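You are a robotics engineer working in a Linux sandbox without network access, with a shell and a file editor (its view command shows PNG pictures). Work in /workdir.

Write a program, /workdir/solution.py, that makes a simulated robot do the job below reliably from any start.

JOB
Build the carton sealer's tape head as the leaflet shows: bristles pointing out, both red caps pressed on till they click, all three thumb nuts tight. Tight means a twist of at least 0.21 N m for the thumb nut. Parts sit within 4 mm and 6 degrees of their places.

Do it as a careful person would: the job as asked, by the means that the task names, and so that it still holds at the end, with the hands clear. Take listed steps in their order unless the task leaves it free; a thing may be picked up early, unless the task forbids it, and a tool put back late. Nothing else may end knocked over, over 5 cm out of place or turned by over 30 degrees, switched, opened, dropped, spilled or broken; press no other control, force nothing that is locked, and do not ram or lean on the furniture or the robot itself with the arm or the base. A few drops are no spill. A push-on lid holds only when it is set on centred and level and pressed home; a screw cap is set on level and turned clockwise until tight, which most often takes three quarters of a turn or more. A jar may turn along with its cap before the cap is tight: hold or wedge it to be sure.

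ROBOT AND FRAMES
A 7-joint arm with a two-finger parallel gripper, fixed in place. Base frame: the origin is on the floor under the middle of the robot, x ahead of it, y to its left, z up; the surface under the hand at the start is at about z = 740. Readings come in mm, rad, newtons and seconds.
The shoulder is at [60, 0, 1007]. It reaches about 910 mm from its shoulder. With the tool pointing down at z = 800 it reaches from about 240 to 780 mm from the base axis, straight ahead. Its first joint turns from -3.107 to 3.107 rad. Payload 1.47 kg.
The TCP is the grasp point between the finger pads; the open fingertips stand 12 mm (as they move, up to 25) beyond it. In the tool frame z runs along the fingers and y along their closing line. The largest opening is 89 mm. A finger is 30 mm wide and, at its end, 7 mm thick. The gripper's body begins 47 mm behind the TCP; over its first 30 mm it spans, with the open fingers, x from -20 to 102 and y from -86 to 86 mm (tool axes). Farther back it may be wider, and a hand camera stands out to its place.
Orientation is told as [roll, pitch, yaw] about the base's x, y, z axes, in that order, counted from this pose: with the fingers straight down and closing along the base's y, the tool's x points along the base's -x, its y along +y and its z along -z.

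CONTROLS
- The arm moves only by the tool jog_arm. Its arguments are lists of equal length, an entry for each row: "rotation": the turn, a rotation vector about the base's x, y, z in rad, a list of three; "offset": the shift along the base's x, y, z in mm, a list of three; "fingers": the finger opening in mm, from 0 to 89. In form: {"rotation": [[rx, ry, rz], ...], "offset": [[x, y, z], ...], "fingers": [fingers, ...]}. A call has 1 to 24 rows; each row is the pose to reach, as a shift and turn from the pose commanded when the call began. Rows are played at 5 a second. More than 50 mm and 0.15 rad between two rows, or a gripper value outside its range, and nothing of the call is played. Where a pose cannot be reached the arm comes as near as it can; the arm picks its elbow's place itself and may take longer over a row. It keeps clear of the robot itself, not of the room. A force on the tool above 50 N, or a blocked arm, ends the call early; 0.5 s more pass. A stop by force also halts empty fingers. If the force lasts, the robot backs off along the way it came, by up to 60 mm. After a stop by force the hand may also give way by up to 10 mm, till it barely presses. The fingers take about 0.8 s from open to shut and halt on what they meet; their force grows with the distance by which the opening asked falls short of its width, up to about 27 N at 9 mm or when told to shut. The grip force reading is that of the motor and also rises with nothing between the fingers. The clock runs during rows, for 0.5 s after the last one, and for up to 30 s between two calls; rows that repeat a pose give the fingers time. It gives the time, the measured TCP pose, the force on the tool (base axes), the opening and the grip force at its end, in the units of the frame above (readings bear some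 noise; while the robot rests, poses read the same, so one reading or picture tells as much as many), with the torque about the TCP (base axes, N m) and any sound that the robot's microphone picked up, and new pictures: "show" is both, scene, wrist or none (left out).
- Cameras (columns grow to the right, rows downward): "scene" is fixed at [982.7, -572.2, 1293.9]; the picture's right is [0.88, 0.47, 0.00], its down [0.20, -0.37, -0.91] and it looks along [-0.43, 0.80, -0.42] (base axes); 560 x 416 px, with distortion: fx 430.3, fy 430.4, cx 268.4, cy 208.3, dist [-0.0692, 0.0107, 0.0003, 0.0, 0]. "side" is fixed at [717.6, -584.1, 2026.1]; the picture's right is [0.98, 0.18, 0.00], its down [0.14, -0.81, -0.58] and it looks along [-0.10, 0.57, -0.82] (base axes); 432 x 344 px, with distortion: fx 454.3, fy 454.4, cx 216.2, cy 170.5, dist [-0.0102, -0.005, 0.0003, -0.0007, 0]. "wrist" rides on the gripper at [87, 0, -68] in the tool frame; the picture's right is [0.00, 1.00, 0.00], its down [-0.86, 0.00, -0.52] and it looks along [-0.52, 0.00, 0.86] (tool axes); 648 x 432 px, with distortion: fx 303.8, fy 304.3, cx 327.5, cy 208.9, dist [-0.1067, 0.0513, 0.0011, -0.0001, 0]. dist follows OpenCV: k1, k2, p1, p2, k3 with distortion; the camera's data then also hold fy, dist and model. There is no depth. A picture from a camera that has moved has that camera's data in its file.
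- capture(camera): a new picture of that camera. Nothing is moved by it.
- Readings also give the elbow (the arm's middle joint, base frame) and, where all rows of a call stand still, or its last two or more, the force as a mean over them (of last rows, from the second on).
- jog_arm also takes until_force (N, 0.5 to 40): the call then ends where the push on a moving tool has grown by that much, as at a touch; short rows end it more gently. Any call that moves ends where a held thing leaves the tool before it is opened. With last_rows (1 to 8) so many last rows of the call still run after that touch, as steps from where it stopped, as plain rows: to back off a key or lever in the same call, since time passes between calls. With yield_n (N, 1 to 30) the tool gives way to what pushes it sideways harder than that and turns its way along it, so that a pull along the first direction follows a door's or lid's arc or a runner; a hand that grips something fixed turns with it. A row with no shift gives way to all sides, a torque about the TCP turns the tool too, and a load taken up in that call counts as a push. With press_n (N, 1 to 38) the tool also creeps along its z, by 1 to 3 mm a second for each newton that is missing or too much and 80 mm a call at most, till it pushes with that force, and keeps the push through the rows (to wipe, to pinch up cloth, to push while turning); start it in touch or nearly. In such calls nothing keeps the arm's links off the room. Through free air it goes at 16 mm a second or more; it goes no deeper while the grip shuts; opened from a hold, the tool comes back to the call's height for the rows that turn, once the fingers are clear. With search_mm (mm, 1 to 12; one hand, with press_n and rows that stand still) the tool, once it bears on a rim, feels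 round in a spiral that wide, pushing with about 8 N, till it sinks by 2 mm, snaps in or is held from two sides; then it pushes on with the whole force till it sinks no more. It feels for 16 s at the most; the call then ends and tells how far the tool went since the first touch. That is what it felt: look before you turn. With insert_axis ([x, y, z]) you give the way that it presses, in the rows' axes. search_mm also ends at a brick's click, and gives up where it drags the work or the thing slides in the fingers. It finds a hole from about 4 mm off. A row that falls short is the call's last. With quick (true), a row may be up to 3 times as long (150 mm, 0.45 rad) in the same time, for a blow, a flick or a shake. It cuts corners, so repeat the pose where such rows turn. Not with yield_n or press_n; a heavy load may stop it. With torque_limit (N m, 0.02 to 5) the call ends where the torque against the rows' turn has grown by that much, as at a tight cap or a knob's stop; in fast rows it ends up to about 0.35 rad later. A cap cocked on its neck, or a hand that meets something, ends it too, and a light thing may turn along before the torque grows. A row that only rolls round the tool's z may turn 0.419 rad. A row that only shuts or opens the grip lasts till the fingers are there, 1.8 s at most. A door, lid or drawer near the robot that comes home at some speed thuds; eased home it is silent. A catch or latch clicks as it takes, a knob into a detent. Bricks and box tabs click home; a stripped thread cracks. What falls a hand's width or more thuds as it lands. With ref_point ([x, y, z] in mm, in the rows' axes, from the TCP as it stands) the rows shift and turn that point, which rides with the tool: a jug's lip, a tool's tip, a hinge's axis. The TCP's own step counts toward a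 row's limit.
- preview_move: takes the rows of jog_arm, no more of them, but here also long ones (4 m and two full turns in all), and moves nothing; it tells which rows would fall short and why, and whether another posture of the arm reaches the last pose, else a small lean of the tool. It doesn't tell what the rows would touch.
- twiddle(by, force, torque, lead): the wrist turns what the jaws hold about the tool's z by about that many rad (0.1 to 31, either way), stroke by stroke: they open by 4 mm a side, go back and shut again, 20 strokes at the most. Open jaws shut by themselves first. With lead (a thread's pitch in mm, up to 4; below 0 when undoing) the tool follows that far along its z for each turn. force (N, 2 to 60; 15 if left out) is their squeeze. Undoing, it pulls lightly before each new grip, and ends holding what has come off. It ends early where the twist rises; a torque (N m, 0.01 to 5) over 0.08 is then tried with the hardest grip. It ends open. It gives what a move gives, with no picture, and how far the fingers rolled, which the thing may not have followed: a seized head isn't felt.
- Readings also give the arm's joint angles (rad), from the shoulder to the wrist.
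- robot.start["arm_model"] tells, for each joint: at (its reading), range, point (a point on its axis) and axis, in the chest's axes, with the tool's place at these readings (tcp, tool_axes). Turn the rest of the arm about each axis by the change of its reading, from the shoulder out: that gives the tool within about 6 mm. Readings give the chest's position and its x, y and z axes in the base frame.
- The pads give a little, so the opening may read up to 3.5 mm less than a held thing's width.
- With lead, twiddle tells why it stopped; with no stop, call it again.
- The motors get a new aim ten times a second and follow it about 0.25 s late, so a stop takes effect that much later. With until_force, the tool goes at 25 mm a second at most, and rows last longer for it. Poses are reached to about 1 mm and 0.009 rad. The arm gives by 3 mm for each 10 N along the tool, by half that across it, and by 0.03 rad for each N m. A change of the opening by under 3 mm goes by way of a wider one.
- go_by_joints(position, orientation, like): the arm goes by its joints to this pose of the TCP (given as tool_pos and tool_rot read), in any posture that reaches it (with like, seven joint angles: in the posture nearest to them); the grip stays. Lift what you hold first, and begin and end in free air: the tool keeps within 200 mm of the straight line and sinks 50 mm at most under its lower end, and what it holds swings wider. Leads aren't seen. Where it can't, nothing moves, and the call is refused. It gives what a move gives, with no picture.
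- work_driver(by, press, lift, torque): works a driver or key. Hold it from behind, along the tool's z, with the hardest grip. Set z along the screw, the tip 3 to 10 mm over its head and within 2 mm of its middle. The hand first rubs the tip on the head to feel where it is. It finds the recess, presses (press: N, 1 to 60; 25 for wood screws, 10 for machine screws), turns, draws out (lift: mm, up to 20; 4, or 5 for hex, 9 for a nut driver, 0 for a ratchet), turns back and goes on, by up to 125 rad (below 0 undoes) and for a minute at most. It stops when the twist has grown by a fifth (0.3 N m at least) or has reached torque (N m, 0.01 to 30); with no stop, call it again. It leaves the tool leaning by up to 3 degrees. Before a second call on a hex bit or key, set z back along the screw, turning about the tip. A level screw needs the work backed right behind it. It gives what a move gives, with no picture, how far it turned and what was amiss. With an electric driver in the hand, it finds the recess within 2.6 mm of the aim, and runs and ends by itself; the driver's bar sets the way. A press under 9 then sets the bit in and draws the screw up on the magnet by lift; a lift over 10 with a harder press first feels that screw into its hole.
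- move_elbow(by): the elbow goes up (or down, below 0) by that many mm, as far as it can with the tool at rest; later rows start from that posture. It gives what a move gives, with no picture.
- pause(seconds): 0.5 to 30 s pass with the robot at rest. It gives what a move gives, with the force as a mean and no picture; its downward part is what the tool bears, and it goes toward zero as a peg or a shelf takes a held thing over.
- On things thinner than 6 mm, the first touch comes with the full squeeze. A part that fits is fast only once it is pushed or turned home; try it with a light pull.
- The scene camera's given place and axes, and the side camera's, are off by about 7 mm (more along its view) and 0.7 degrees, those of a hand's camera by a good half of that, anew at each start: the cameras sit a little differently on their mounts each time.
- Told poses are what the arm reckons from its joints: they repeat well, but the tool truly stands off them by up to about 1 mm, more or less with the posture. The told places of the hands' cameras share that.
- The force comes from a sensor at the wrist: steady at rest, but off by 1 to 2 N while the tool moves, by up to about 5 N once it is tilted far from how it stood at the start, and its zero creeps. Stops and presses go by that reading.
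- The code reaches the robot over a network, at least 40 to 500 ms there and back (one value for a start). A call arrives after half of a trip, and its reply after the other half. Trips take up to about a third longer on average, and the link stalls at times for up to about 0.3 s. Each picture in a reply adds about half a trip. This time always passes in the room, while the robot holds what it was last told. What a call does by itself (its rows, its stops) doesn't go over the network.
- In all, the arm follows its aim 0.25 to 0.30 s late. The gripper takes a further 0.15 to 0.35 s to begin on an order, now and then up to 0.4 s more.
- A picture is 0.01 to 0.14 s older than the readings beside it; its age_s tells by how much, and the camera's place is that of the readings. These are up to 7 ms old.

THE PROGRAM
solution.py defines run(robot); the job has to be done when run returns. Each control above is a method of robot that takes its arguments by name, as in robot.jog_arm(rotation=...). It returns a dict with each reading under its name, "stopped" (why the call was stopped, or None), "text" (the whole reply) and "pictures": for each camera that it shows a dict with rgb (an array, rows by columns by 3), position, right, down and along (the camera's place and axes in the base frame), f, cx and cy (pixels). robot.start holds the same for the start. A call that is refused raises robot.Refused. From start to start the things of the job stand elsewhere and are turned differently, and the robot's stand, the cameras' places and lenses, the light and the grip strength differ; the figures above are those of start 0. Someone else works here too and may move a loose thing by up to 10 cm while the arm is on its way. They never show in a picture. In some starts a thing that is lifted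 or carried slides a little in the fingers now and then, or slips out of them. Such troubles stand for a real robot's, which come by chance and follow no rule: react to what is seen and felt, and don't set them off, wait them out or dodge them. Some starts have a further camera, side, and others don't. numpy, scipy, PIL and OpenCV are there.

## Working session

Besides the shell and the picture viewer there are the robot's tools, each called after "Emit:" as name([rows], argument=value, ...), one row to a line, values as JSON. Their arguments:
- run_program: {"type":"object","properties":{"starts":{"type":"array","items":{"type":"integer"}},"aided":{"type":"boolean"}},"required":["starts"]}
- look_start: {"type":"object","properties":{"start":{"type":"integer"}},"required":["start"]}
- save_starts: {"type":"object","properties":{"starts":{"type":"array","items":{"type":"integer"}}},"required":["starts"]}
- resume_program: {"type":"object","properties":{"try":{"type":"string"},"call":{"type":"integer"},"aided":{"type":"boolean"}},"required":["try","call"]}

Start 0 reads:
time: 0.0
tool_pos: [160.5, 373.6, 1077.8]
tool_rot: [0.0, 0.0, 0.0]
ft_force: [0.0, 0.0, 0.0]
wrist_torque: [0.0, 0.0, 0.0]
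opening: 88.9
finger_force: 0.1
joint angles: [1.323, -0.311, -0.014, 2.04, -0.003, 1.412, -1.831]
elbow: [51.0, -39.0, 1301.9]
chest position: [0.0, -0.2, 1006.9]
chest axes: [[1.0, 0.0, 0.0], [0.0, 1.0, 0.0], [0.0, 0.0, 1.0]]
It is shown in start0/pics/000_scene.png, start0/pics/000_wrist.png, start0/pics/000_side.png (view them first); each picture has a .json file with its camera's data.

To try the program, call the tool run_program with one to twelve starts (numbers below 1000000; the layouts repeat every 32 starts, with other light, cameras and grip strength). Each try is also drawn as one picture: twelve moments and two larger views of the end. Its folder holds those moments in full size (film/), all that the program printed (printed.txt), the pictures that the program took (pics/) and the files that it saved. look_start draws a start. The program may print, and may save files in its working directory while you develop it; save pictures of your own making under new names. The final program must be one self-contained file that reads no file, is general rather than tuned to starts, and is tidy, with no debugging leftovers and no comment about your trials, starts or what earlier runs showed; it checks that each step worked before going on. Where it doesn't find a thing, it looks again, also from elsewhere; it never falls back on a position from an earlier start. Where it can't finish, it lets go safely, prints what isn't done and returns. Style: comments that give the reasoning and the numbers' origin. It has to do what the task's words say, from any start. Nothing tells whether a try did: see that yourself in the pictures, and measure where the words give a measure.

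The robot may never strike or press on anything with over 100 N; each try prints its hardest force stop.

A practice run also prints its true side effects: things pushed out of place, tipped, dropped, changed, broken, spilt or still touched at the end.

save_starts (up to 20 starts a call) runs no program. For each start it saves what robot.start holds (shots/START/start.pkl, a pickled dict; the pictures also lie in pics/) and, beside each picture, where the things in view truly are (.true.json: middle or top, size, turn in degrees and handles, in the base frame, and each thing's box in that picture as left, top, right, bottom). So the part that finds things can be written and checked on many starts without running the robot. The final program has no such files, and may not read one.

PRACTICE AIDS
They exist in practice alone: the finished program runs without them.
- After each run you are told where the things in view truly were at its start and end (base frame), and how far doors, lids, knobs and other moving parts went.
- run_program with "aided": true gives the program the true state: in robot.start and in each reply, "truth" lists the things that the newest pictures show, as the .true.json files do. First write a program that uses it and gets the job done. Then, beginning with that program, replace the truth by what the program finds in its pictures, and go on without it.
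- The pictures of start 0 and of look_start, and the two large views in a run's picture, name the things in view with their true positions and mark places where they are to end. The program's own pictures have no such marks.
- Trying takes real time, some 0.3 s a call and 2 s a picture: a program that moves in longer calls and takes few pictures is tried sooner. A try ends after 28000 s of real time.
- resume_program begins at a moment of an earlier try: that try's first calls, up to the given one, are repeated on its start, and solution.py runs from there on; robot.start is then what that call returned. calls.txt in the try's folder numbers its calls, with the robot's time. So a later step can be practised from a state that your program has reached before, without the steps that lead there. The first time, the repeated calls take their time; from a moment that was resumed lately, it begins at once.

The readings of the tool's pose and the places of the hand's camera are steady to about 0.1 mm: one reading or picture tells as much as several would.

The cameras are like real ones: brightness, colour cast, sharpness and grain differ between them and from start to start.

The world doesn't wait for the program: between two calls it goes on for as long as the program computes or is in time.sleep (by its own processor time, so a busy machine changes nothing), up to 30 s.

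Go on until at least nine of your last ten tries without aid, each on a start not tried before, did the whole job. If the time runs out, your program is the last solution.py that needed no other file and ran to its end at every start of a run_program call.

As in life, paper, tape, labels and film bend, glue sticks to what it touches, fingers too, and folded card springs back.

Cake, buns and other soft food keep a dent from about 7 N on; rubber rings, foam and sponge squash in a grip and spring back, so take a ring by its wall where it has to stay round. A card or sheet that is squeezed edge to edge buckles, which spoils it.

```bash
cd /workdir; ls -laR . | head -50; cat start0/pics/*.json
```

```text
.:
total 16
drwxr-xr-x  4 agent agent 4096 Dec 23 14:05 .
drwxr-xr-x 22 root  root  4096 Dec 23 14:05 ..
drwxr-xr-x  2 agent agent 4096 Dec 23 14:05 pics
drwxr-xr-x  3 agent agent 4096 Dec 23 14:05 start0

./pics:
total 8
drwxr-xr-x 2 agent agent 4096 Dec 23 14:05 .
drwxr-xr-x 4 agent agent 4096 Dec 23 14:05 ..

./start0:
total 12
drwxr-xr-x 3 agent agent 4096 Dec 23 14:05 .
drwxr-xr-x 4 agent agent 4096 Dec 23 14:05 ..
drwxr-xr-x 2 agent agent 4096 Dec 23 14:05 pics

./start0/pics:
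total 1008
drwxr-xr-x 2 agent agent   4096 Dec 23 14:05 .
drwxr-xr-x 3 agent agent   4096 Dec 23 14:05 ..
-rw-r--r-- 1 agent agent    271 Jan  1  1970 000_scene.json
-rw-r--r-- 1 agent agent 345193 Jan  1  1970 000_scene.png
-rw-r--r-- 1 agent agent    274 Jan  1  1970 000_side.json
-rw-r--r-- 1 agent agent 229351 Jan  1  1970 000_side.png
-rw-r--r-- 1 agent agent    272 Jan  1  1970 000_wrist.json
-rw-r--r-- 1 agent agent 434059 Jan  1  1970 000_wrist.png
{"position": [982.7, -572.2, 1293.9], "right": [0.8809, 0.4733, 0.0], "down": [0.1992, -0.3707, -0.9071], "along": [-0.4294, 0.7991, -0.4208], "f": 430.3, "cx": 268.4, "cy": 208.3, "fy": 430.4, "dist": [-0.0692, 0.0107, 0.0003, 0.0, 0], "model": "radial", "age_s": 0.082}{"position": [717.6, -584.1, 2026.1], "right": [0.9845, 0.1753, 0.0], "down": [0.1433, -0.805, -0.5756], "along": [-0.1009, 0.5667, -0.8177], "f": 454.3, "cx": 216.2, "cy": 170.5, "fy": 454.4, "dist": [-0.0102, -0.005, 0.0003, -0.0007, 0], "model": "radial", "age_s": 0.053}{"position": [73.4, 374.0, 1145.5], "right": [-0.0011, 1.0, -0.0002], "down": [0.8563, 0.0011, 0.5166], "along": [0.5166, 0.0004, -0.8563], "f": 303.8, "cx": 327.5, "cy": 208.9, "fy": 304.3, "dist": [-0.1067, 0.0513, 0.0011, -0.0001, 0], "model": "radial", "age_s": 0.024}
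```

View /workdir/start0/pics/000_scene.png

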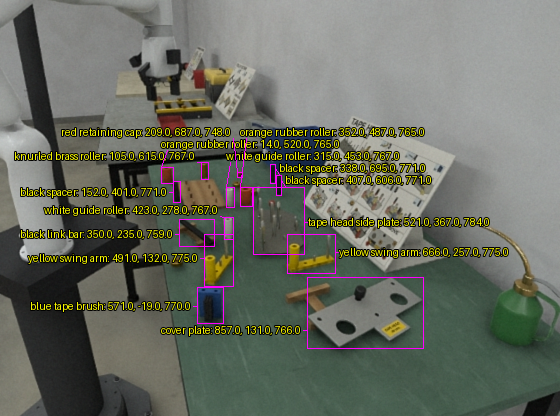

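View /workdir/start0/pics/000_wrist.png

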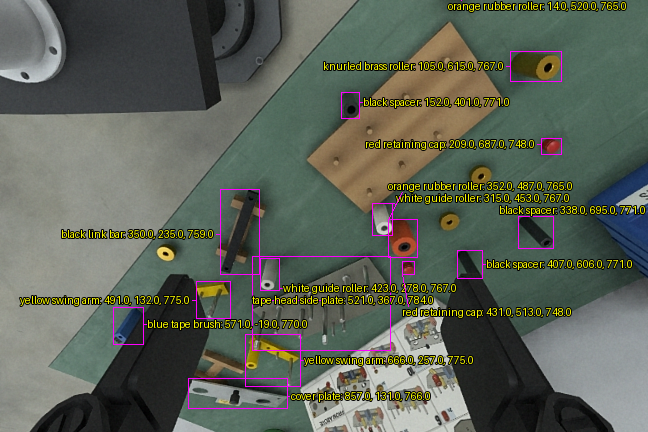

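View /workdir/start0/pics/000_side.png

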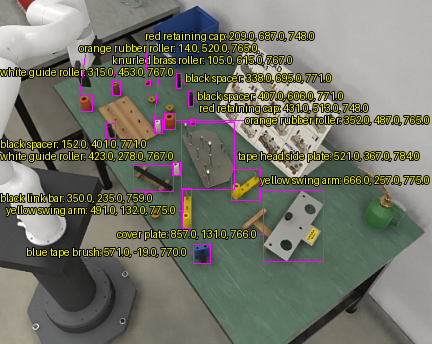

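Emit:
save_starts(starts=[0,1,2,3,4,5,6,7,8,9,10,11,12,13,14,15,16,17,18,19])

```text
shots/0: start.pkl, pics/000_scene.true.json, pics/000_wrist.true.json, pics/000_side.true.json
shots/1: start.pkl, pics/000_scene.true.json, pics/000_wrist.true.json, pics/000_side.true.json
shots/2: start.pkl, pics/000_scene.true.json, pics/000_wrist.true.json, pics/000_side.true.json
shots/3: start.pkl, pics/000_scene.true.json, pics/000_wrist.true.json, pics/000_side.true.json
shots/4: start.pkl, pics/000_scene.true.json, pics/000_wrist.true.json, pics/000_side.true.json
shots/5: start.pkl, pics/000_scene.true.json, pics/000_wrist.true.json, pics/000_side.true.json
shots/6: start.pkl, pics/000_scene.true.json, pics/000_wrist.true.json, pics/000_side.true.json
shots/7: start.pkl, pics/000_scene.true.json, pics/000_wrist.true.json, pics/000_side.true.json
shots/8: start.pkl, pics/000_scene.true.json, pics/000_wrist.true.json, pics/000_side.true.json
shots/9: start.pkl, pics/000_scene.true.json, pics/000_wrist.true.json, pics/000_side.true.json
shots/10: start.pkl, pics/000_scene.true.json, pics/000_wrist.true.json, pics/000_side.true.json
shots/11: start.pkl, pics/000_scene.true.json, pics/000_wrist.true.json, pics/000_side.true.json
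shots/12: start.pkl, pics/000_scene.true.json, pics/000_wrist.true.json, pics/000_side.true.json
shots/13: start.pkl, pics/000_scene.true.json, pics/000_wrist.true.json, pics/000_side.true.json
shots/14: start.pkl, pics/000_scene.true.json, pics/000_wrist.true.json, pics/000_side.true.json
shots/15: start.pkl, pics/000_scene.true.json, pics/000_wrist.true.json, pics/000_side.true.json
shots/16: start.pkl, pics/000_scene.true.json, pics/000_wrist.true.json, pics/000_side.true.json
shots/17: start.pkl, pics/000_scene.true.json, pics/000_wrist.true.json, pics/000_side.true.json
shots/18: start.pkl, pics/000_scene.true.json, pics/000_wrist.true.json, pics/000_side.true.json
shots/19: start.pkl, pics/000_scene.true.json, pics/000_wrist.true.json, pics/000_side.true.json
```

```bash
cd /workdir; ls -R shots | head -40; cat shots/0/pics/*scene.true.json; nproc; free -g; python3 -c "import cv2,scipy,numpy;print(cv2.__version__,scipy.__version__,numpy.__version__)"; python3 --version; pip list 2>/dev/null
```

```text
shots:
0
1
10
11
12
13
14
15
16
17
18
19
2
3
4
5
6
7
8
9

shots/0:
pics
start.pkl

shots/0/pics:
000_scene.json
000_scene.png
000_scene.true.json
000_side.json
000_side.png
000_side.true.json
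000_wrist.json
000_wrist.png
000_wrist.true.json

shots/1:
pics
start.pkl
{"time_s": 0.0, "things": [{"name": "tape head side plate", "centre": [521.0, 367.0, 784.0], "size": [250.0, 123.0, 89.0], "yaw": 122.0, "tilt": 0, "foot_top_z": [740.0, 829.0], "box": [253, 187, 304, 254]}, {"name": "black spacer", "centre": [152.0, 401.0, 771.0], "size": [18.0, 18.0, 62.0], "yaw": 37.0, "tilt": 0, "foot_top_z": [740.0, 802.0], "box": [173, 181, 180, 202]}, {"name": "black spacer", "centre": [407.0, 606.0, 771.0], "size": [18.0, 18.0, 62.0], "yaw": 15.0, "tilt": 0, "foot_top_z": [740.0, 802.0], "box": [276, 175, 281, 195]}, {"name": "black spacer", "centre": [338.0, 695.0, 771.0], "size": [18.0, 18.0, 62.0], "yaw": -86.0, "tilt": 0, "foot_top_z": [740.0, 802.0], "box": [270, 164, 275, 183]}, {"name": "white guide roller", "centre": [423.0, 278.0, 767.0], "size": [22.0, 22.0, 54.0], "yaw": -31.0, "tilt": 0, "foot_top_z": [740.0, 794.0], "box": [224, 217, 233, 239]}, {"name": "white guide roller", "centre": [315.0, 453.0, 767.0], "size": [22.0, 22.0, 54.0], "yaw": -122.0, "tilt": 0, "foot_top_z": [740.0, 794.0], "box": [226, 187, 234, 207]}, {"name": "knurled brass roller", "centre": [105.0, 615.0, 767.0], "size": [26.0, 26.0, 54.0], "yaw": -18.0, "tilt": 0, "foot_top_z": [740.0, 794.0], "box": [201, 162, 208, 179]}, {"name": "yellow swing arm", "centre": [666.0, 257.0, 775.0], "size": [114.0, 24.0, 70.0], "yaw": 51.0, "tilt": 0, "foot_top_z": [740.0, 809.0], "box": [287, 234, 335, 273]}, {"name": "orange rubber roller", "centre": [14.0, 520.0, 765.0], "size": [36.0, 36.0, 50.0], "yaw": 96.0, "tilt": 0, "foot_top_z": [740.0, 790.0], "box": [161, 167, 173, 183]}, {"name": "yellow swing arm", "centre": [491.0, 132.0, 775.0], "size": [114.0, 24.0, 70.0], "yaw": 101.0, "tilt": 0, "foot_top_z":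 [740.0, 809.0], "box": [204, 234, 233, 286]}, {"name": "orange rubber roller", "centre": [352.0, 487.0, 765.0], "size": [36.0, 36.0, 50.0], "yaw": 138.0, "tilt": 0, "foot_top_z": [740.0, 790.0], "box": [240, 187, 252, 206]}, {"name": "black link bar", "centre": [350.0, 235.0, 759.0], "size": [164.0, 16.0, 7.0], "yaw": -24.0, "tilt": 0, "foot_top_z": [756.0, 763.0], "box": [179, 219, 214, 246]}, {"name": "blue tape brush", "centre": [571.0, -19.0, 770.0], "size": [44.0, 34.0, 60.0], "yaw": 23.0, "tilt": 0, "foot_top_z": [740.0, 800.0], "box": [197, 287, 223, 323]}, {"name": "cover plate", "centre": [857.0, 131.0, 766.0], "size": [250.0, 123.0, 32.0], "yaw": 65.0, "tilt": 9, "foot_top_z": [735.0, 798.0], "box": [307, 277, 423, 348]}, {"name": "red retaining cap", "centre": [431.0, 513.0, 748.0], "size": [18.0, 18.0, 17.0], "yaw": 3.0, "tilt": 0, "foot_top_z": [740.0, 757.0]}, {"name": "red retaining cap", "centre": [209.0, 687.0, 748.0], "size": [18.0, 18.0, 17.0], "yaw": -25.0, "tilt": 0, "foot_top_z": [740.0, 757.0], "box": [237, 172, 242, 177]}]}2
               total        used        free      shared  buff/cache   available
Mem:               3           0           3           0           0           3
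Swap:              0           0           0
4.12.0 1.16.1 2.3.5
Python 3.13.15
```

```bash
cd /workdir; python3 -c "
import pickle,json
d=pickle.load(open('shots/0/start.pkl','rb'))
for k,v in d.items():
    if k!='pictures': print(k,':',v)
for k,v in d['pictures'].items():
    print(k,{a:(b if a!='rgb' else b.shape) for a,b in v.items()})
for s in range(20):
    th={}
    for c in ['scene','wrist','side']:
        for t in json.load(open(f'shots/{s}/pics/000_{c}.true.json'))['things']:
            th[(t['name'],tuple(t.get('centre',[])))]=t
    d=pickle.load(open(f'shots/{s}/start.pkl','rb'))
    print('---',s,d['tool_pos'],d['tool_rot'],list(d['pictures']))
    if s<6:
      for t in th.values(): print('  ',{k:v for k,v in t.items() if k!='box'})
"
```

```text
stopped : None
text : time: 0.0
tool_pos: [160.5, 373.6, 1077.8]
tool_rot: [0.0, 0.0, 0.0]
ft_force: [0.0, 0.0, 0.0]
wrist_torque: [0.0, 0.0, 0.0]
opening: 88.9
finger_force: 0.1
joint angles: [1.323, -0.311, -0.014, 2.04, -0.003, 1.412, -1.831]
elbow: [51.0, -39.0, 1301.9]
chest position: [0.0, -0.2, 1006.9]
chest axes: [[1.0, 0.0, 0.0], [0.0, 1.0, 0.0], [0.0, 0.0, 1.0]]
time : 0.0
tool_pos : [160.5, 373.6, 1077.8]
tool_rot : [0.0, 0.0, 0.0]
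ft_force : [0.0, 0.0, 0.0]
wrist_torque : [0.0, 0.0, 0.0]
opening : 88.9
finger_force : 0.1
joint angles : [1.323, -0.311, -0.014, 2.04, -0.003, 1.412, -1.831]
elbow : [51.0, -39.0, 1301.9]
chest position : [0.0, -0.2, 1006.9]
chest axes : [[1.0, 0.0, 0.0], [0.0, 1.0, 0.0], [0.0, 0.0, 1.0]]
arm_model : {'at': [1.32383, -0.31067, -0.01361, 2.04029, -0.00401, 1.41215, -1.83015], 'range': [[-3.05433, 3.05433], [-2.02458, 2.05949], [-3.05433, 3.05433], [-0.05236, 3.15905], [-3.05433, 3.05433], [-1.65806, 3.10669], [-3.05433, 3.05433]], 'point': [[60.0, 0.0, 0.0], [60.0, 0.0, 0.0], [38.1, -86.9, 279.0], [51.0, -38.6, 295.0], [141.2, 300.1, 317.4], [141.2, 300.1, 317.4], [160.6, 373.5, 220.4]], 'axis': [[0.0, 0.0, 1.0], [-0.9697, 0.2445, 0.0], [-0.0748, -0.2965, 0.9521], [-0.9664, 0.257, 0.0042], [0.2531, 0.9544, -0.1581], [-0.9666, 0.2564, 0.0002], [-0.0003, -0.0001, -1.0]], 'slides': [False, False, False, False, False, False, False], 'tcp': [160.6, 373.5, 70.6], 'tool_axes': [[-1.0, -0.0001, 0.0003], [-0.0001, 1.0, -0.0001], [-0.0003, -0.0001, -1.0]]}
scene {'position': array([ 982.7, -572.2, 1293.9]), 'right': array([0.8809, 0.4733, 0.    ]), 'down': array([ 0.1992, -0.3707, -0.9071]), 'along': array([-0.4294,  0.7991, -0.4208]), 'f': 430.3, 'cx': 268.4, 'cy': 208.3, 'fy': 430.4, 'dist': array([-0.0692,  0.0107,  0.0003,  0.    ,  0.    ]), 'model': 'radial', 'age_s': 0.082, 'rgb': (416, 560, 3)}
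wrist {'position': array([  73.4,  374. , 1145.5]), 'right': array([-1.1e-03,  1.0e+00, -2.0e-04]), 'down': array([0.8563, 0.0011, 0.5166]), 'along': array([ 5.166e-01,  4.000e-04, -8.563e-01]), 'f': 303.8, 'cx': 327.5, 'cy': 208.9, 'fy': 304.3, 'dist': array([-1.067e-01,  5.130e-02,  1.100e-03, -1.000e-04,  0.000e+00]), 'model': 'radial', 'age_s': 0.024, 'rgb': (432, 648, 3)}
side {'position': array([ 717.6, -584.1, 2026.1]), 'right': array([0.9845, 0.1753, 0.    ]), 'down': array([ 0.1433, -0.805 , -0.5756]), 'along': array([-0.1009,  0.5667, -0.8177]), 'f': 454.3, 'cx': 216.2, 'cy': 170.5, 'fy': 454.4, 'dist': array([-0.0102, -0.005 ,  0.0003, -0.0007,  0.    ]), 'model': 'radial', 'age_s': 0.053, 'rgb': (344, 432, 3)}
--- 0 [160.5, 373.6, 1077.8] [0.0, 0.0, 0.0] ['scene', 'wrist', 'side']
   {'name': 'tape head side plate', 'centre': [521.0, 367.0, 784.0], 'size': [250.0, 123.0, 89.0], 'yaw': 122.0, 'tilt': 0, 'foot_top_z': [740.0, 829.0]}
   {'name': 'black spacer', 'centre': [152.0, 401.0, 771.0], 'size': [18.0, 18.0, 62.0], 'yaw': 37.0, 'tilt': 0, 'foot_top_z': [740.0, 802.0]}
   {'name': 'black spacer', 'centre': [407.0, 606.0, 771.0], 'size': [18.0, 18.0, 62.0], 'yaw': 15.0, 'tilt': 0, 'foot_top_z': [740.0, 802.0]}
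   {'name': 'black spacer', 'centre': [338.0, 695.0, 771.0], 'size': [18.0, 18.0, 62.0], 'yaw': -86.0, 'tilt': 0, 'foot_top_z': [740.0, 802.0]}
   {'name': 'white guide roller', 'centre': [423.0, 278.0, 767.0], 'size': [22.0, 22.0, 54.0], 'yaw': -31.0, 'tilt': 0, 'foot_top_z': [740.0, 794.0]}
   {'name': 'white guide roller', 'centre': [315.0, 453.0, 767.0], 'size': [22.0, 22.0, 54.0], 'yaw': -122.0, 'tilt': 0, 'foot_top_z': [740.0, 794.0]}
   {'name': 'knurled brass roller', 'centre': [105.0, 615.0, 767.0], 'size': [26.0, 26.0, 54.0], 'yaw': -18.0, 'tilt': 0, 'foot_top_z': [740.0, 794.0]}
   {'name': 'yellow swing arm', 'centre': [666.0, 257.0, 775.0], 'size': [114.0, 24.0, 70.0], 'yaw': 51.0, 'tilt': 0, 'foot_top_z': [740.0, 809.0]}
   {'name': 'orange rubber roller', 'centre': [14.0, 520.0, 765.0], 'size': [36.0, 36.0, 50.0], 'yaw': 96.0, 'tilt': 0, 'foot_top_z': [740.0, 790.0]}
   {'name': 'yellow swing arm', 'centre': [491.0, 132.0, 775.0], 'size': [114.0, 24.0, 70.0], 'yaw': 101.0, 'tilt': 0, 'foot_top_z': [740.0, 809.0]}
   {'name': 'orange rubber roller', 'centre': [352.0, 487.0, 765.0], 'size': [36.0, 36.0, 50.0], 'yaw': 138.0, 'tilt': 0, 'foot_top_z': [740.0, 790.0]}
   {'name': 'black link bar', 'centre': [350.0, 235.0, 759.0], 'size': [164.0, 16.0, 7.0], 'yaw': -24.0, 'tilt': 0, 'foot_top_z': [756.0, 763.0]}
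   {'name': 'blue tape brush', 'centre': [571.0, -19.0, 770.0], 'size': [44.0, 34.0, 60.0], 'yaw': 23.0, 'tilt': 0, 'foot_top_z': [740.0, 800.0]}
   {'name': 'cover plate', 'centre': [857.0, 131.0, 766.0], 'size': [250.0, 123.0, 32.0], 'yaw': 65.0, 'tilt': 9, 'foot_top_z': [735.0, 798.0]}
   {'name': 'red retaining cap', 'centre': [431.0, 513.0, 748.0], 'size': [18.0, 18.0, 17.0], 'yaw': 3.0, 'tilt': 0, 'foot_top_z': [740.0, 757.0]}
   {'name': 'red retaining cap', 'centre': [209.0, 687.0, 748.0], 'size': [18.0, 18.0, 17.0], 'yaw': -25.0, 'tilt': 0, 'foot_top_z': [740.0, 757.0]}
--- 1 [89.6, 356.6, 1004.4] [0.0, -0.002, 0.002] ['scene', 'wrist', 'side']
   {'name': 'tape head side plate', 'centre': [502.0, 373.0, 784.0], 'size': [250.0, 123.0, 89.0], 'yaw': 124.0, 'tilt': 0, 'foot_top_z': [740.0, 829.0]}
   {'name': 'black spacer', 'centre': [137.0, 448.0, 771.0], 'size': [18.0, 18.0, 62.0], 'yaw': 52.0, 'tilt': 0, 'foot_top_z': [740.0, 802.0]}
   {'name': 'black spacer', 'centre': [166.0, 424.0, 771.0], 'size': [18.0, 18.0, 62.0], 'yaw': -72.0, 'tilt': 0, 'foot_top_z': [740.0, 802.0]}
   {'name': 'black spacer', 'centre': [186.0, 614.0, 780.0], 'size': [18.0, 18.0, 62.0], 'yaw': -57.0, 'tilt': 0, 'foot_top_z': [749.0, 811.0]}
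   {'name': 'white guide roller', 'centre': [617.0, 460.0, 767.0], 'size': [22.0, 22.0, 54.0], 'yaw': -173.0, 'tilt': 0, 'foot_top_z': [740.0, 794.0]}
   {'name': 'white guide roller', 'centre': [44.0, 615.0, 751.0], 'size': [22.0, 22.0, 54.0], 'yaw': 47.0, 'tilt': 90, 'foot_top_z': [737.0, 764.0]}
   {'name': 'knurled brass roller', 'centre': [90.0, 740.0, 767.0], 'size': [26.0, 26.0, 54.0], 'yaw': 176.0, 'tilt': 0, 'foot_top_z': [740.0, 794.0]}
   {'name': 'yellow swing arm', 'centre': [527.0, 142.0, 775.0], 'size': [114.0, 24.0, 70.0], 'yaw': -29.0, 'tilt': 0, 'foot_top_z': [740.0, 809.0]}
   {'name': 'orange rubber roller', 'centre': [224.0, 685.0, 765.0], 'size': [36.0, 36.0, 50.0], 'yaw': -159.0, 'tilt': 0, 'foot_top_z': [740.0, 790.0]}
   {'name': 'yellow swing arm', 'centre': [693.0, 174.0, 775.0], 'size': [114.0, 24.0, 70.0], 'yaw': 147.0, 'tilt': 0, 'foot_top_z': [740.0, 809.0]}
   {'name': 'orange rubber roller', 'centre': [355.0, 647.0, 765.0], 'size': [36.0, 36.0, 50.0], 'yaw': 101.0, 'tilt': 0, 'foot_top_z': [740.0, 790.0]}
   {'name': 'black link bar', 'centre': [367.0, 293.0, 759.0], 'size': [164.0, 16.0, 7.0], 'yaw': -61.0, 'tilt': 0, 'foot_top_z': [756.0, 763.0]}
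   {'name': 'blue tape brush', 'centre': [657.0, 11.0, 770.0], 'size': [44.0, 34.0, 60.0], 'yaw': 93.0, 'tilt': 0, 'foot_top_z': [740.0, 800.0]}
   {'name': 'cover plate', 'centre': [866.0, 200.0, 770.0], 'size': [250.0, 123.0, 32.0], 'yaw': 124.0, 'tilt': 6, 'foot_top_z': [740.0, 801.0]}
   {'name': 'red retaining cap', 'centre': [395.0, 612.0, 748.0], 'size': [18.0, 18.0, 17.0], 'yaw': -39.0, 'tilt': 0, 'foot_top_z': [740.0, 757.0]}
   {'name': 'red retaining cap', 'centre': [346.0, 758.0, 748.0], 'size': [18.0, 18.0, 17.0], 'yaw': -164.0, 'tilt': 0, 'foot_top_z': [740.0, 757.0]}
--- 2 [440.7, -301.9, 1040.8] [0.0, 0.0, 0.002] ['scene', 'wrist', 'side']
   {'name': 'tape head side plate', 'centre': [519.0, 21.0, 784.0], 'size': [250.0, 123.0, 89.0], 'yaw': -90.0, 'tilt': 0, 'foot_top_z': [740.0, 829.0]}
   {'name': 'black spacer', 'centre': [338.0, 335.0, 771.0], 'size': [18.0, 18.0, 62.0], 'yaw': -44.0, 'tilt': 0, 'foot_top_z': [740.0, 802.0]}
   {'name': 'black spacer', 'centre': [305.0, 118.0, 771.0], 'size': [18.0, 18.0, 62.0], 'yaw': -131.0, 'tilt': 0, 'foot_top_z': [740.0, 802.0]}
   {'name': 'black spacer', 'centre': [394.0, 130.0, 771.0], 'size': [18.0, 18.0, 62.0], 'yaw': -105.0, 'tilt': 0, 'foot_top_z': [740.0, 802.0]}
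   {'name': 'white guide roller', 'centre': [640.0, 229.0, 767.0], 'size': [22.0, 22.0, 54.0], 'yaw': 140.0, 'tilt': 0, 'foot_top_z': [740.0, 794.0]}
   {'name': 'white guide roller', 'centre': [512.0, 494.0, 767.0], 'size': [22.0, 22.0, 54.0], 'yaw': -51.0, 'tilt': 0, 'foot_top_z': [740.0, 794.0]}
   {'name': 'knurled brass roller', 'centre': [410.0, 81.0, 767.0], 'size': [26.0, 26.0, 54.0], 'yaw': 175.0, 'tilt': 0, 'foot_top_z': [740.0, 794.0]}
   {'name': 'yellow swing arm', 'centre': [371.0, -435.0, 775.0], 'size': [114.0, 24.0, 70.0], 'yaw': -116.0, 'tilt': 0, 'foot_top_z': [740.0, 809.0]}
   {'name': 'orange rubber roller', 'centre': [323.0, 202.0, 758.0], 'size': [36.0, 36.0, 50.0], 'yaw': 85.0, 'tilt': 90, 'foot_top_z': [737.0, 779.0]}
   {'name': 'yellow swing arm', 'centre': [427.0, -229.0, 775.0], 'size': [114.0, 24.0, 70.0], 'yaw': -27.0, 'tilt': 0, 'foot_top_z': [740.0, 809.0]}
   {'name': 'orange rubber roller', 'centre': [320.0, 404.0, 765.0], 'size': [36.0, 36.0, 50.0], 'yaw': 151.0, 'tilt': 0, 'foot_top_z': [740.0, 790.0]}
   {'name': 'black link bar', 'centre': [345.0, 24.0, 759.0], 'size': [164.0, 16.0, 7.0], 'yaw': -91.0, 'tilt': 0, 'foot_top_z': [756.0, 763.0]}
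   {'name': 'blue tape brush', 'centre': [402.0, -141.0, 770.0], 'size': [44.0, 34.0, 60.0], 'yaw': 21.0, 'tilt': 0, 'foot_top_z': [740.0, 800.0]}
   {'name': 'cover plate', 'centre': [602.0, -444.0, 756.0], 'size': [250.0, 123.0, 32.0], 'yaw': -30.0, 'tilt': 0, 'foot_top_z': [740.0, 772.0]}
   {'name': 'red retaining cap', 'centre': [576.0, 353.0, 748.0], 'size': [18.0, 18.0, 17.0], 'yaw': -130.0, 'tilt': 0, 'foot_top_z': [740.0, 757.0]}
   {'name': 'red retaining cap', 'centre': [572.0, 270.0, 748.0], 'size': [18.0, 18.0, 17.0], 'yaw': -170.0, 'tilt': 0, 'foot_top_z': [740.0, 757.0]}
--- 3 [372.3, 383.1, 1085.8] [0.0, 0.0, -0.002] ['scene', 'wrist', 'side']
   {'name': 'tape head side plate', 'centre': [484.0, -65.0, 784.0], 'size': [250.0, 123.0, 89.0], 'yaw': -95.0, 'tilt': 0, 'foot_top_z': [740.0, 829.0]}
   {'name': 'black spacer', 'centre': [550.0, 293.0, 771.0], 'size': [18.0, 18.0, 62.0], 'yaw': 13.0, 'tilt': 0, 'foot_top_z': [740.0, 802.0]}
   {'name': 'black spacer', 'centre': [362.0, 247.0, 780.0], 'size': [18.0, 18.0, 62.0], 'yaw': 91.0, 'tilt': 0, 'foot_top_z': [749.0, 811.0]}
   {'name': 'black spacer', 'centre': [368.0, -1.0, 771.0], 'size': [18.0, 18.0, 62.0], 'yaw': 8.0, 'tilt': 0, 'foot_top_z': [740.0, 802.0]}
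   {'name': 'white guide roller', 'centre': [667.0, 254.0, 767.0], 'size': [22.0, 22.0, 54.0], 'yaw': 25.0, 'tilt': 0, 'foot_top_z': [740.0, 794.0]}
   {'name': 'white guide roller', 'centre': [458.0, 165.0, 767.0], 'size': [22.0, 22.0, 54.0], 'yaw': 15.0, 'tilt': 0, 'foot_top_z': [740.0, 794.0]}
   {'name': 'knurled brass roller', 'centre': [588.0, 247.0, 767.0], 'size': [26.0, 26.0, 54.0], 'yaw': -23.0, 'tilt': 0, 'foot_top_z': [740.0, 794.0]}
   {'name': 'yellow swing arm', 'centre': [321.0, -542.0, 775.0], 'size': [114.0, 24.0, 70.0], 'yaw': -12.0, 'tilt': 0, 'foot_top_z': [740.0, 809.0]}
   {'name': 'orange rubber roller', 'centre': [239.0, 117.0, 765.0], 'size': [36.0, 36.0, 50.0], 'yaw': 90.0, 'tilt': 0, 'foot_top_z': [740.0, 790.0]}
   {'name': 'yellow swing arm', 'centre': [362.0, -259.0, 775.0], 'size': [114.0, 24.0, 70.0], 'yaw': -84.0, 'tilt': 0, 'foot_top_z': [740.0, 809.0]}
   {'name': 'orange rubber roller', 'centre': [405.0, 138.0, 774.0], 'size': [36.0, 36.0, 50.0], 'yaw': -114.0, 'tilt': 0, 'foot_top_z': [749.0, 799.0]}
   {'name': 'black link bar', 'centre': [278.0, -6.0, 759.0], 'size': [164.0, 16.0, 7.0], 'yaw': -88.0, 'tilt': 0, 'foot_top_z': [756.0, 763.0]}
   {'name': 'blue tape brush', 'centre': [328.0, -409.0, 770.0], 'size': [44.0, 34.0, 60.0], 'yaw': -147.0, 'tilt': 0, 'foot_top_z': [740.0, 800.0]}
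   {'name': 'cover plate', 'centre': [548.0, -368.0, 772.0], 'size': [250.0, 123.0, 32.0], 'yaw': -109.0, 'tilt': 0, 'foot_top_z': [756.0, 788.0]}
   {'name': 'red retaining cap', 'centre': [571.0, 104.0, 748.0], 'size': [18.0, 18.0, 17.0], 'yaw': 64.0, 'tilt': 0, 'foot_top_z': [740.0, 757.0]}
   {'name': 'red retaining cap', 'centre': [632.0, 88.0, 748.0], 'size': [18.0, 18.0, 17.0], 'yaw': -62.0, 'tilt': 0, 'foot_top_z': [740.0, 757.0]}
--- 4 [390.0, -266.6, 997.7] [0.003, 0.0, 0.002] ['scene', 'wrist', 'side']
   {'name': 'tape head side plate', 'centre': [531.0, -114.0, 784.0], 'size': [250.0, 123.0, 89.0], 'yaw': 34.0, 'tilt': 0, 'foot_top_z': [740.0, 829.0]}
   {'name': 'black spacer', 'centre': [414.0, 175.0, 780.0], 'size': [18.0, 18.0, 62.0], 'yaw': 176.0, 'tilt': 0, 'foot_top_z': [749.0, 811.0]}
   {'name': 'black spacer', 'centre': [312.0, 157.0, 771.0], 'size': [18.0, 18.0, 62.0], 'yaw': -22.0, 'tilt': 0, 'foot_top_z': [740.0, 802.0]}
   {'name': 'black spacer', 'centre': [415.0, 99.0, 780.0], 'size': [18.0, 18.0, 62.0], 'yaw': 107.0, 'tilt': 0, 'foot_top_z': [749.0, 811.0]}
   {'name': 'white guide roller', 'centre': [373.0, 110.0, 776.0], 'size': [22.0, 22.0, 54.0], 'yaw': -79.0, 'tilt': 0, 'foot_top_z': [749.0, 803.0]}
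   {'name': 'white guide roller', 'centre': [313.0, 289.0, 767.0], 'size': [22.0, 22.0, 54.0], 'yaw': 159.0, 'tilt': 0, 'foot_top_z': [740.0, 794.0]}
   {'name': 'knurled brass roller', 'centre': [461.0, 163.0, 776.0], 'size': [26.0, 26.0, 54.0], 'yaw': 104.0, 'tilt': 0, 'foot_top_z': [749.0, 803.0]}
   {'name': 'yellow swing arm', 'centre': [412.0, -388.0, 775.0], 'size': [114.0, 24.0, 70.0], 'yaw': -137.0, 'tilt': 0, 'foot_top_z': [740.0, 809.0]}
   {'name': 'orange rubber roller', 'centre': [409.0, 344.0, 765.0], 'size': [36.0, 36.0, 50.0], 'yaw': 175.0, 'tilt': 0, 'foot_top_z': [740.0, 790.0]}
   {'name': 'yellow swing arm', 'centre': [363.0, -517.0, 775.0], 'size': [114.0, 24.0, 70.0], 'yaw': -91.0, 'tilt': 0, 'foot_top_z': [740.0, 809.0]}
   {'name': 'orange rubber roller', 'centre': [313.0, -1.0, 765.0], 'size': [36.0, 36.0, 50.0], 'yaw': 37.0, 'tilt': 0, 'foot_top_z': [740.0, 790.0]}
   {'name': 'black link bar', 'centre': [342.0, -240.0, 759.0], 'size': [164.0, 16.0, 7.0], 'yaw': -92.0, 'tilt': 0, 'foot_top_z': [756.0, 763.0]}
   {'name': 'blue tape brush', 'centre': [314.0, -641.0, 770.0], 'size': [44.0, 34.0, 60.0], 'yaw': 138.0, 'tilt': 0, 'foot_top_z': [740.0, 800.0]}
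   {'name': 'cover plate', 'centre': [571.0, -437.0, 772.0], 'size': [250.0, 123.0, 32.0], 'yaw': 95.0, 'tilt': 0, 'foot_top_z': [756.0, 788.0]}
   {'name': 'red retaining cap', 'centre': [645.0, 61.0, 748.0], 'size': [18.0, 18.0, 17.0], 'yaw': -130.0, 'tilt': 0, 'foot_top_z': [740.0, 757.0]}
   {'name': 'red retaining cap', 'centre': [542.0, 171.0, 748.0], 'size': [18.0, 18.0, 17.0], 'yaw': -77.0, 'tilt': 0, 'foot_top_z': [740.0, 757.0]}
--- 5 [389.3, 205.1, 1092.0] [0.0, 0.0, -0.002] ['scene', 'wrist', 'side']
   {'name': 'tape head side plate', 'centre': [582.0, 215.0, 784.0], 'size': [250.0, 123.0, 89.0], 'yaw': -50.0, 'tilt': 0, 'foot_top_z': [740.0, 829.0]}
   {'name': 'black spacer', 'centre': [433.0, 549.0, 771.0], 'size': [18.0, 18.0, 62.0], 'yaw': 177.0, 'tilt': 0, 'foot_top_z': [740.0, 802.0]}
   {'name': 'black spacer', 'centre': [707.0, 251.0, 771.0], 'size': [18.0, 18.0, 62.0], 'yaw': -16.0, 'tilt': 0, 'foot_top_z': [740.0, 802.0]}
   {'name': 'black spacer', 'centre': [541.0, 603.0, 771.0], 'size': [18.0, 18.0, 62.0], 'yaw': -112.0, 'tilt': 0, 'foot_top_z': [740.0, 802.0]}
   {'name': 'white guide roller', 'centre': [436.0, 202.0, 767.0], 'size': [22.0, 22.0, 54.0], 'yaw': -168.0, 'tilt': 0, 'foot_top_z': [740.0, 794.0]}
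   {'name': 'white guide roller', 'centre': [238.0, 272.0, 767.0], 'size': [22.0, 22.0, 54.0], 'yaw': 108.0, 'tilt': 0, 'foot_top_z': [740.0, 794.0]}
   {'name': 'knurled brass roller', 'centre': [480.0, 172.0, 767.0], 'size': [26.0, 26.0, 54.0], 'yaw': 127.0, 'tilt': 0, 'foot_top_z': [740.0, 794.0]}
   {'name': 'yellow swing arm', 'centre': [635.0, -13.0, 775.0], 'size': [114.0, 24.0, 70.0], 'yaw': -160.0, 'tilt': 0, 'foot_top_z': [740.0, 809.0]}
   {'name': 'orange rubber roller', 'centre': [254.0, 518.0, 765.0], 'size': [36.0, 36.0, 50.0], 'yaw': -65.0, 'tilt': 0, 'foot_top_z': [740.0, 790.0]}
   {'name': 'yellow swing arm', 'centre': [799.0, -74.0, 775.0], 'size': [114.0, 24.0, 70.0], 'yaw': 148.0, 'tilt': 0, 'foot_top_z': [740.0, 809.0]}
   {'name': 'orange rubber roller', 'centre': [452.0, 362.0, 758.0], 'size': [36.0, 36.0, 50.0], 'yaw': 134.0, 'tilt': 90, 'foot_top_z': [733.0, 783.0]}
   {'name': 'black link bar', 'centre': [492.0, 69.0, 759.0], 'size': [164.0, 16.0, 7.0], 'yaw': -50.0, 'tilt': 0, 'foot_top_z': [756.0, 763.0]}
   {'name': 'blue tape brush', 'centre': [743.0, 95.0, 770.0], 'size': [44.0, 34.0, 60.0], 'yaw': 70.0, 'tilt': 0, 'foot_top_z': [740.0, 800.0]}
   {'name': 'cover plate', 'centre': [955.0, 29.0, 768.0], 'size': [250.0, 123.0, 32.0], 'yaw': 96.0, 'tilt': 6, 'foot_top_z': [738.0, 798.0]}
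   {'name': 'red retaining cap', 'centre': [227.0, 602.0, 748.0], 'size': [18.0, 18.0, 17.0], 'yaw': 41.0, 'tilt': 0, 'foot_top_z': [740.0, 757.0]}
   {'name': 'red retaining cap', 'centre': [314.0, 498.0, 748.0], 'size': [18.0, 18.0, 17.0], 'yaw': 48.0, 'tilt': 0, 'foot_top_z': [740.0, 757.0]}
--- 6 [474.8, 50.6, 1068.9] [0.0, 0.0, 0.002] ['scene', 'wrist', 'side']
--- 7 [412.2, -173.0, 1065.5] [0.0, 0.0, 0.002] ['scene', 'wrist', 'side']
--- 8 [406.6, -346.2, 1032.2] [0.0, 0.0, 0.0] ['scene', 'wrist', 'side']
--- 9 [376.6, 107.5, 1086.6] [0.0, 0.0, 0.0] ['scene', 'wrist', 'side']
--- 10 [454.2, -90.7, 1038.6] [0.0, 0.0, 0.002] ['scene', 'wrist', 'side']
--- 11 [448.9, -112.0, 1038.5] [-0.002, 0.001, 0.004] ['scene', 'wrist', 'side']
--- 12 [459.0, 61.1, 1002.9] [0.002, -0.002, 0.0] ['scene', 'wrist', 'side']
--- 13 [225.1, 428.8, 1000.8] [0.0, 0.0, 0.0] ['scene', 'wrist', 'side']
--- 14 [256.9, 406.3, 1041.5] [0.0, 0.0, 0.0] ['scene', 'wrist', 'side']
--- 15 [440.1, -142.2, 1055.9] [0.0, 0.004, 0.002] ['scene', 'wrist', 'side']
--- 16 [276.0, 273.5, 1013.3] [0.0, 0.002, 0.002] ['scene', 'wrist', 'side']
--- 17 [370.6, 126.3, 1092.8] [0.0, 0.0, 0.001] ['scene', 'wrist', 'side']
--- 18 [439.2, -288.4, 1011.5] [0.0, -0.002, 0.002] ['scene', 'wrist', 'side']
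--- 19 [438.0, 176.8, 1036.9] [-0.002, 0.002, 0.002] ['scene', 'wrist', 'side']
```

Emit:
save_starts(starts=[20,21,22,23,24,25,26,27,28,29,30,31])

```text
shots/20: start.pkl, pics/000_scene.true.json, pics/000_wrist.true.json, pics/000_side.true.json
shots/21: start.pkl, pics/000_scene.true.json, pics/000_wrist.true.json, pics/000_side.true.json
shots/22: start.pkl, pics/000_scene.true.json, pics/000_wrist.true.json, pics/000_side.true.json
shots/23: start.pkl, pics/000_scene.true.json, pics/000_wrist.true.json, pics/000_side.true.json
shots/24: start.pkl, pics/000_scene.true.json, pics/000_wrist.true.json, pics/000_side.true.json
shots/25: start.pkl, pics/000_scene.true.json, pics/000_wrist.true.json, pics/000_side.true.json
shots/26: start.pkl, pics/000_scene.true.json, pics/000_wrist.true.json, pics/000_side.true.json
shots/27: start.pkl, pics/000_scene.true.json, pics/000_wrist.true.json, pics/000_side.true.json
shots/28: start.pkl, pics/000_scene.true.json, pics/000_wrist.true.json, pics/000_side.true.json
shots/29: start.pkl, pics/000_scene.true.json, pics/000_wrist.true.json, pics/000_side.true.json
shots/30: start.pkl, pics/000_scene.true.json, pics/000_wrist.true.json, pics/000_side.true.json
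shots/31: start.pkl, pics/000_scene.true.json, pics/000_wrist.true.json, pics/000_side.true.json
```

```bash
cd /workdir; mkdir -p v; cat > mont.py <<'E'
import sys,cv2,numpy as np
def mont(ims,cols,scale=1.0,interp=cv2.INTER_CUBIC):
    ims=[cv2.resize(i,None,fx=scale,fy=scale,interpolation=interp if scale>=1 else cv2.INTER_AREA) for i in ims]
    h=max(i.shape[0] for i in ims);w=max(i.shape[1] for i in ims)
    rows=(len(ims)+cols-1)//cols
    o=np.zeros((rows*h,cols*w,3),np.uint8)
    for k,i in enumerate(ims):
        r,c=divmod(k,cols);o[r*h:r*h+i.shape[0],c*w:c*w+i.shape[1]]=i
    return o
if __name__=='__main__':
    out,cols,scale=sys.argv[1],int(sys.argv[2]),float(sys.argv[3])
    cv2.imwrite(out,mont([cv2.imread(f) for f in sys.argv[4:]],cols,scale))
E
python3 mont.py v/a.png 1 2.5 shots/0/pics/000_scene.png
python3 mont.py v/b.png 3 1 shots/{1,2,3,4,5,6,7,8,9}/pics/000_scene.png
python3 mont.py v/c.png 3 1 shots/{1,2,3,4,5,6,7,8,9}/pics/000_wrist.png
```

```text
(no output)
```

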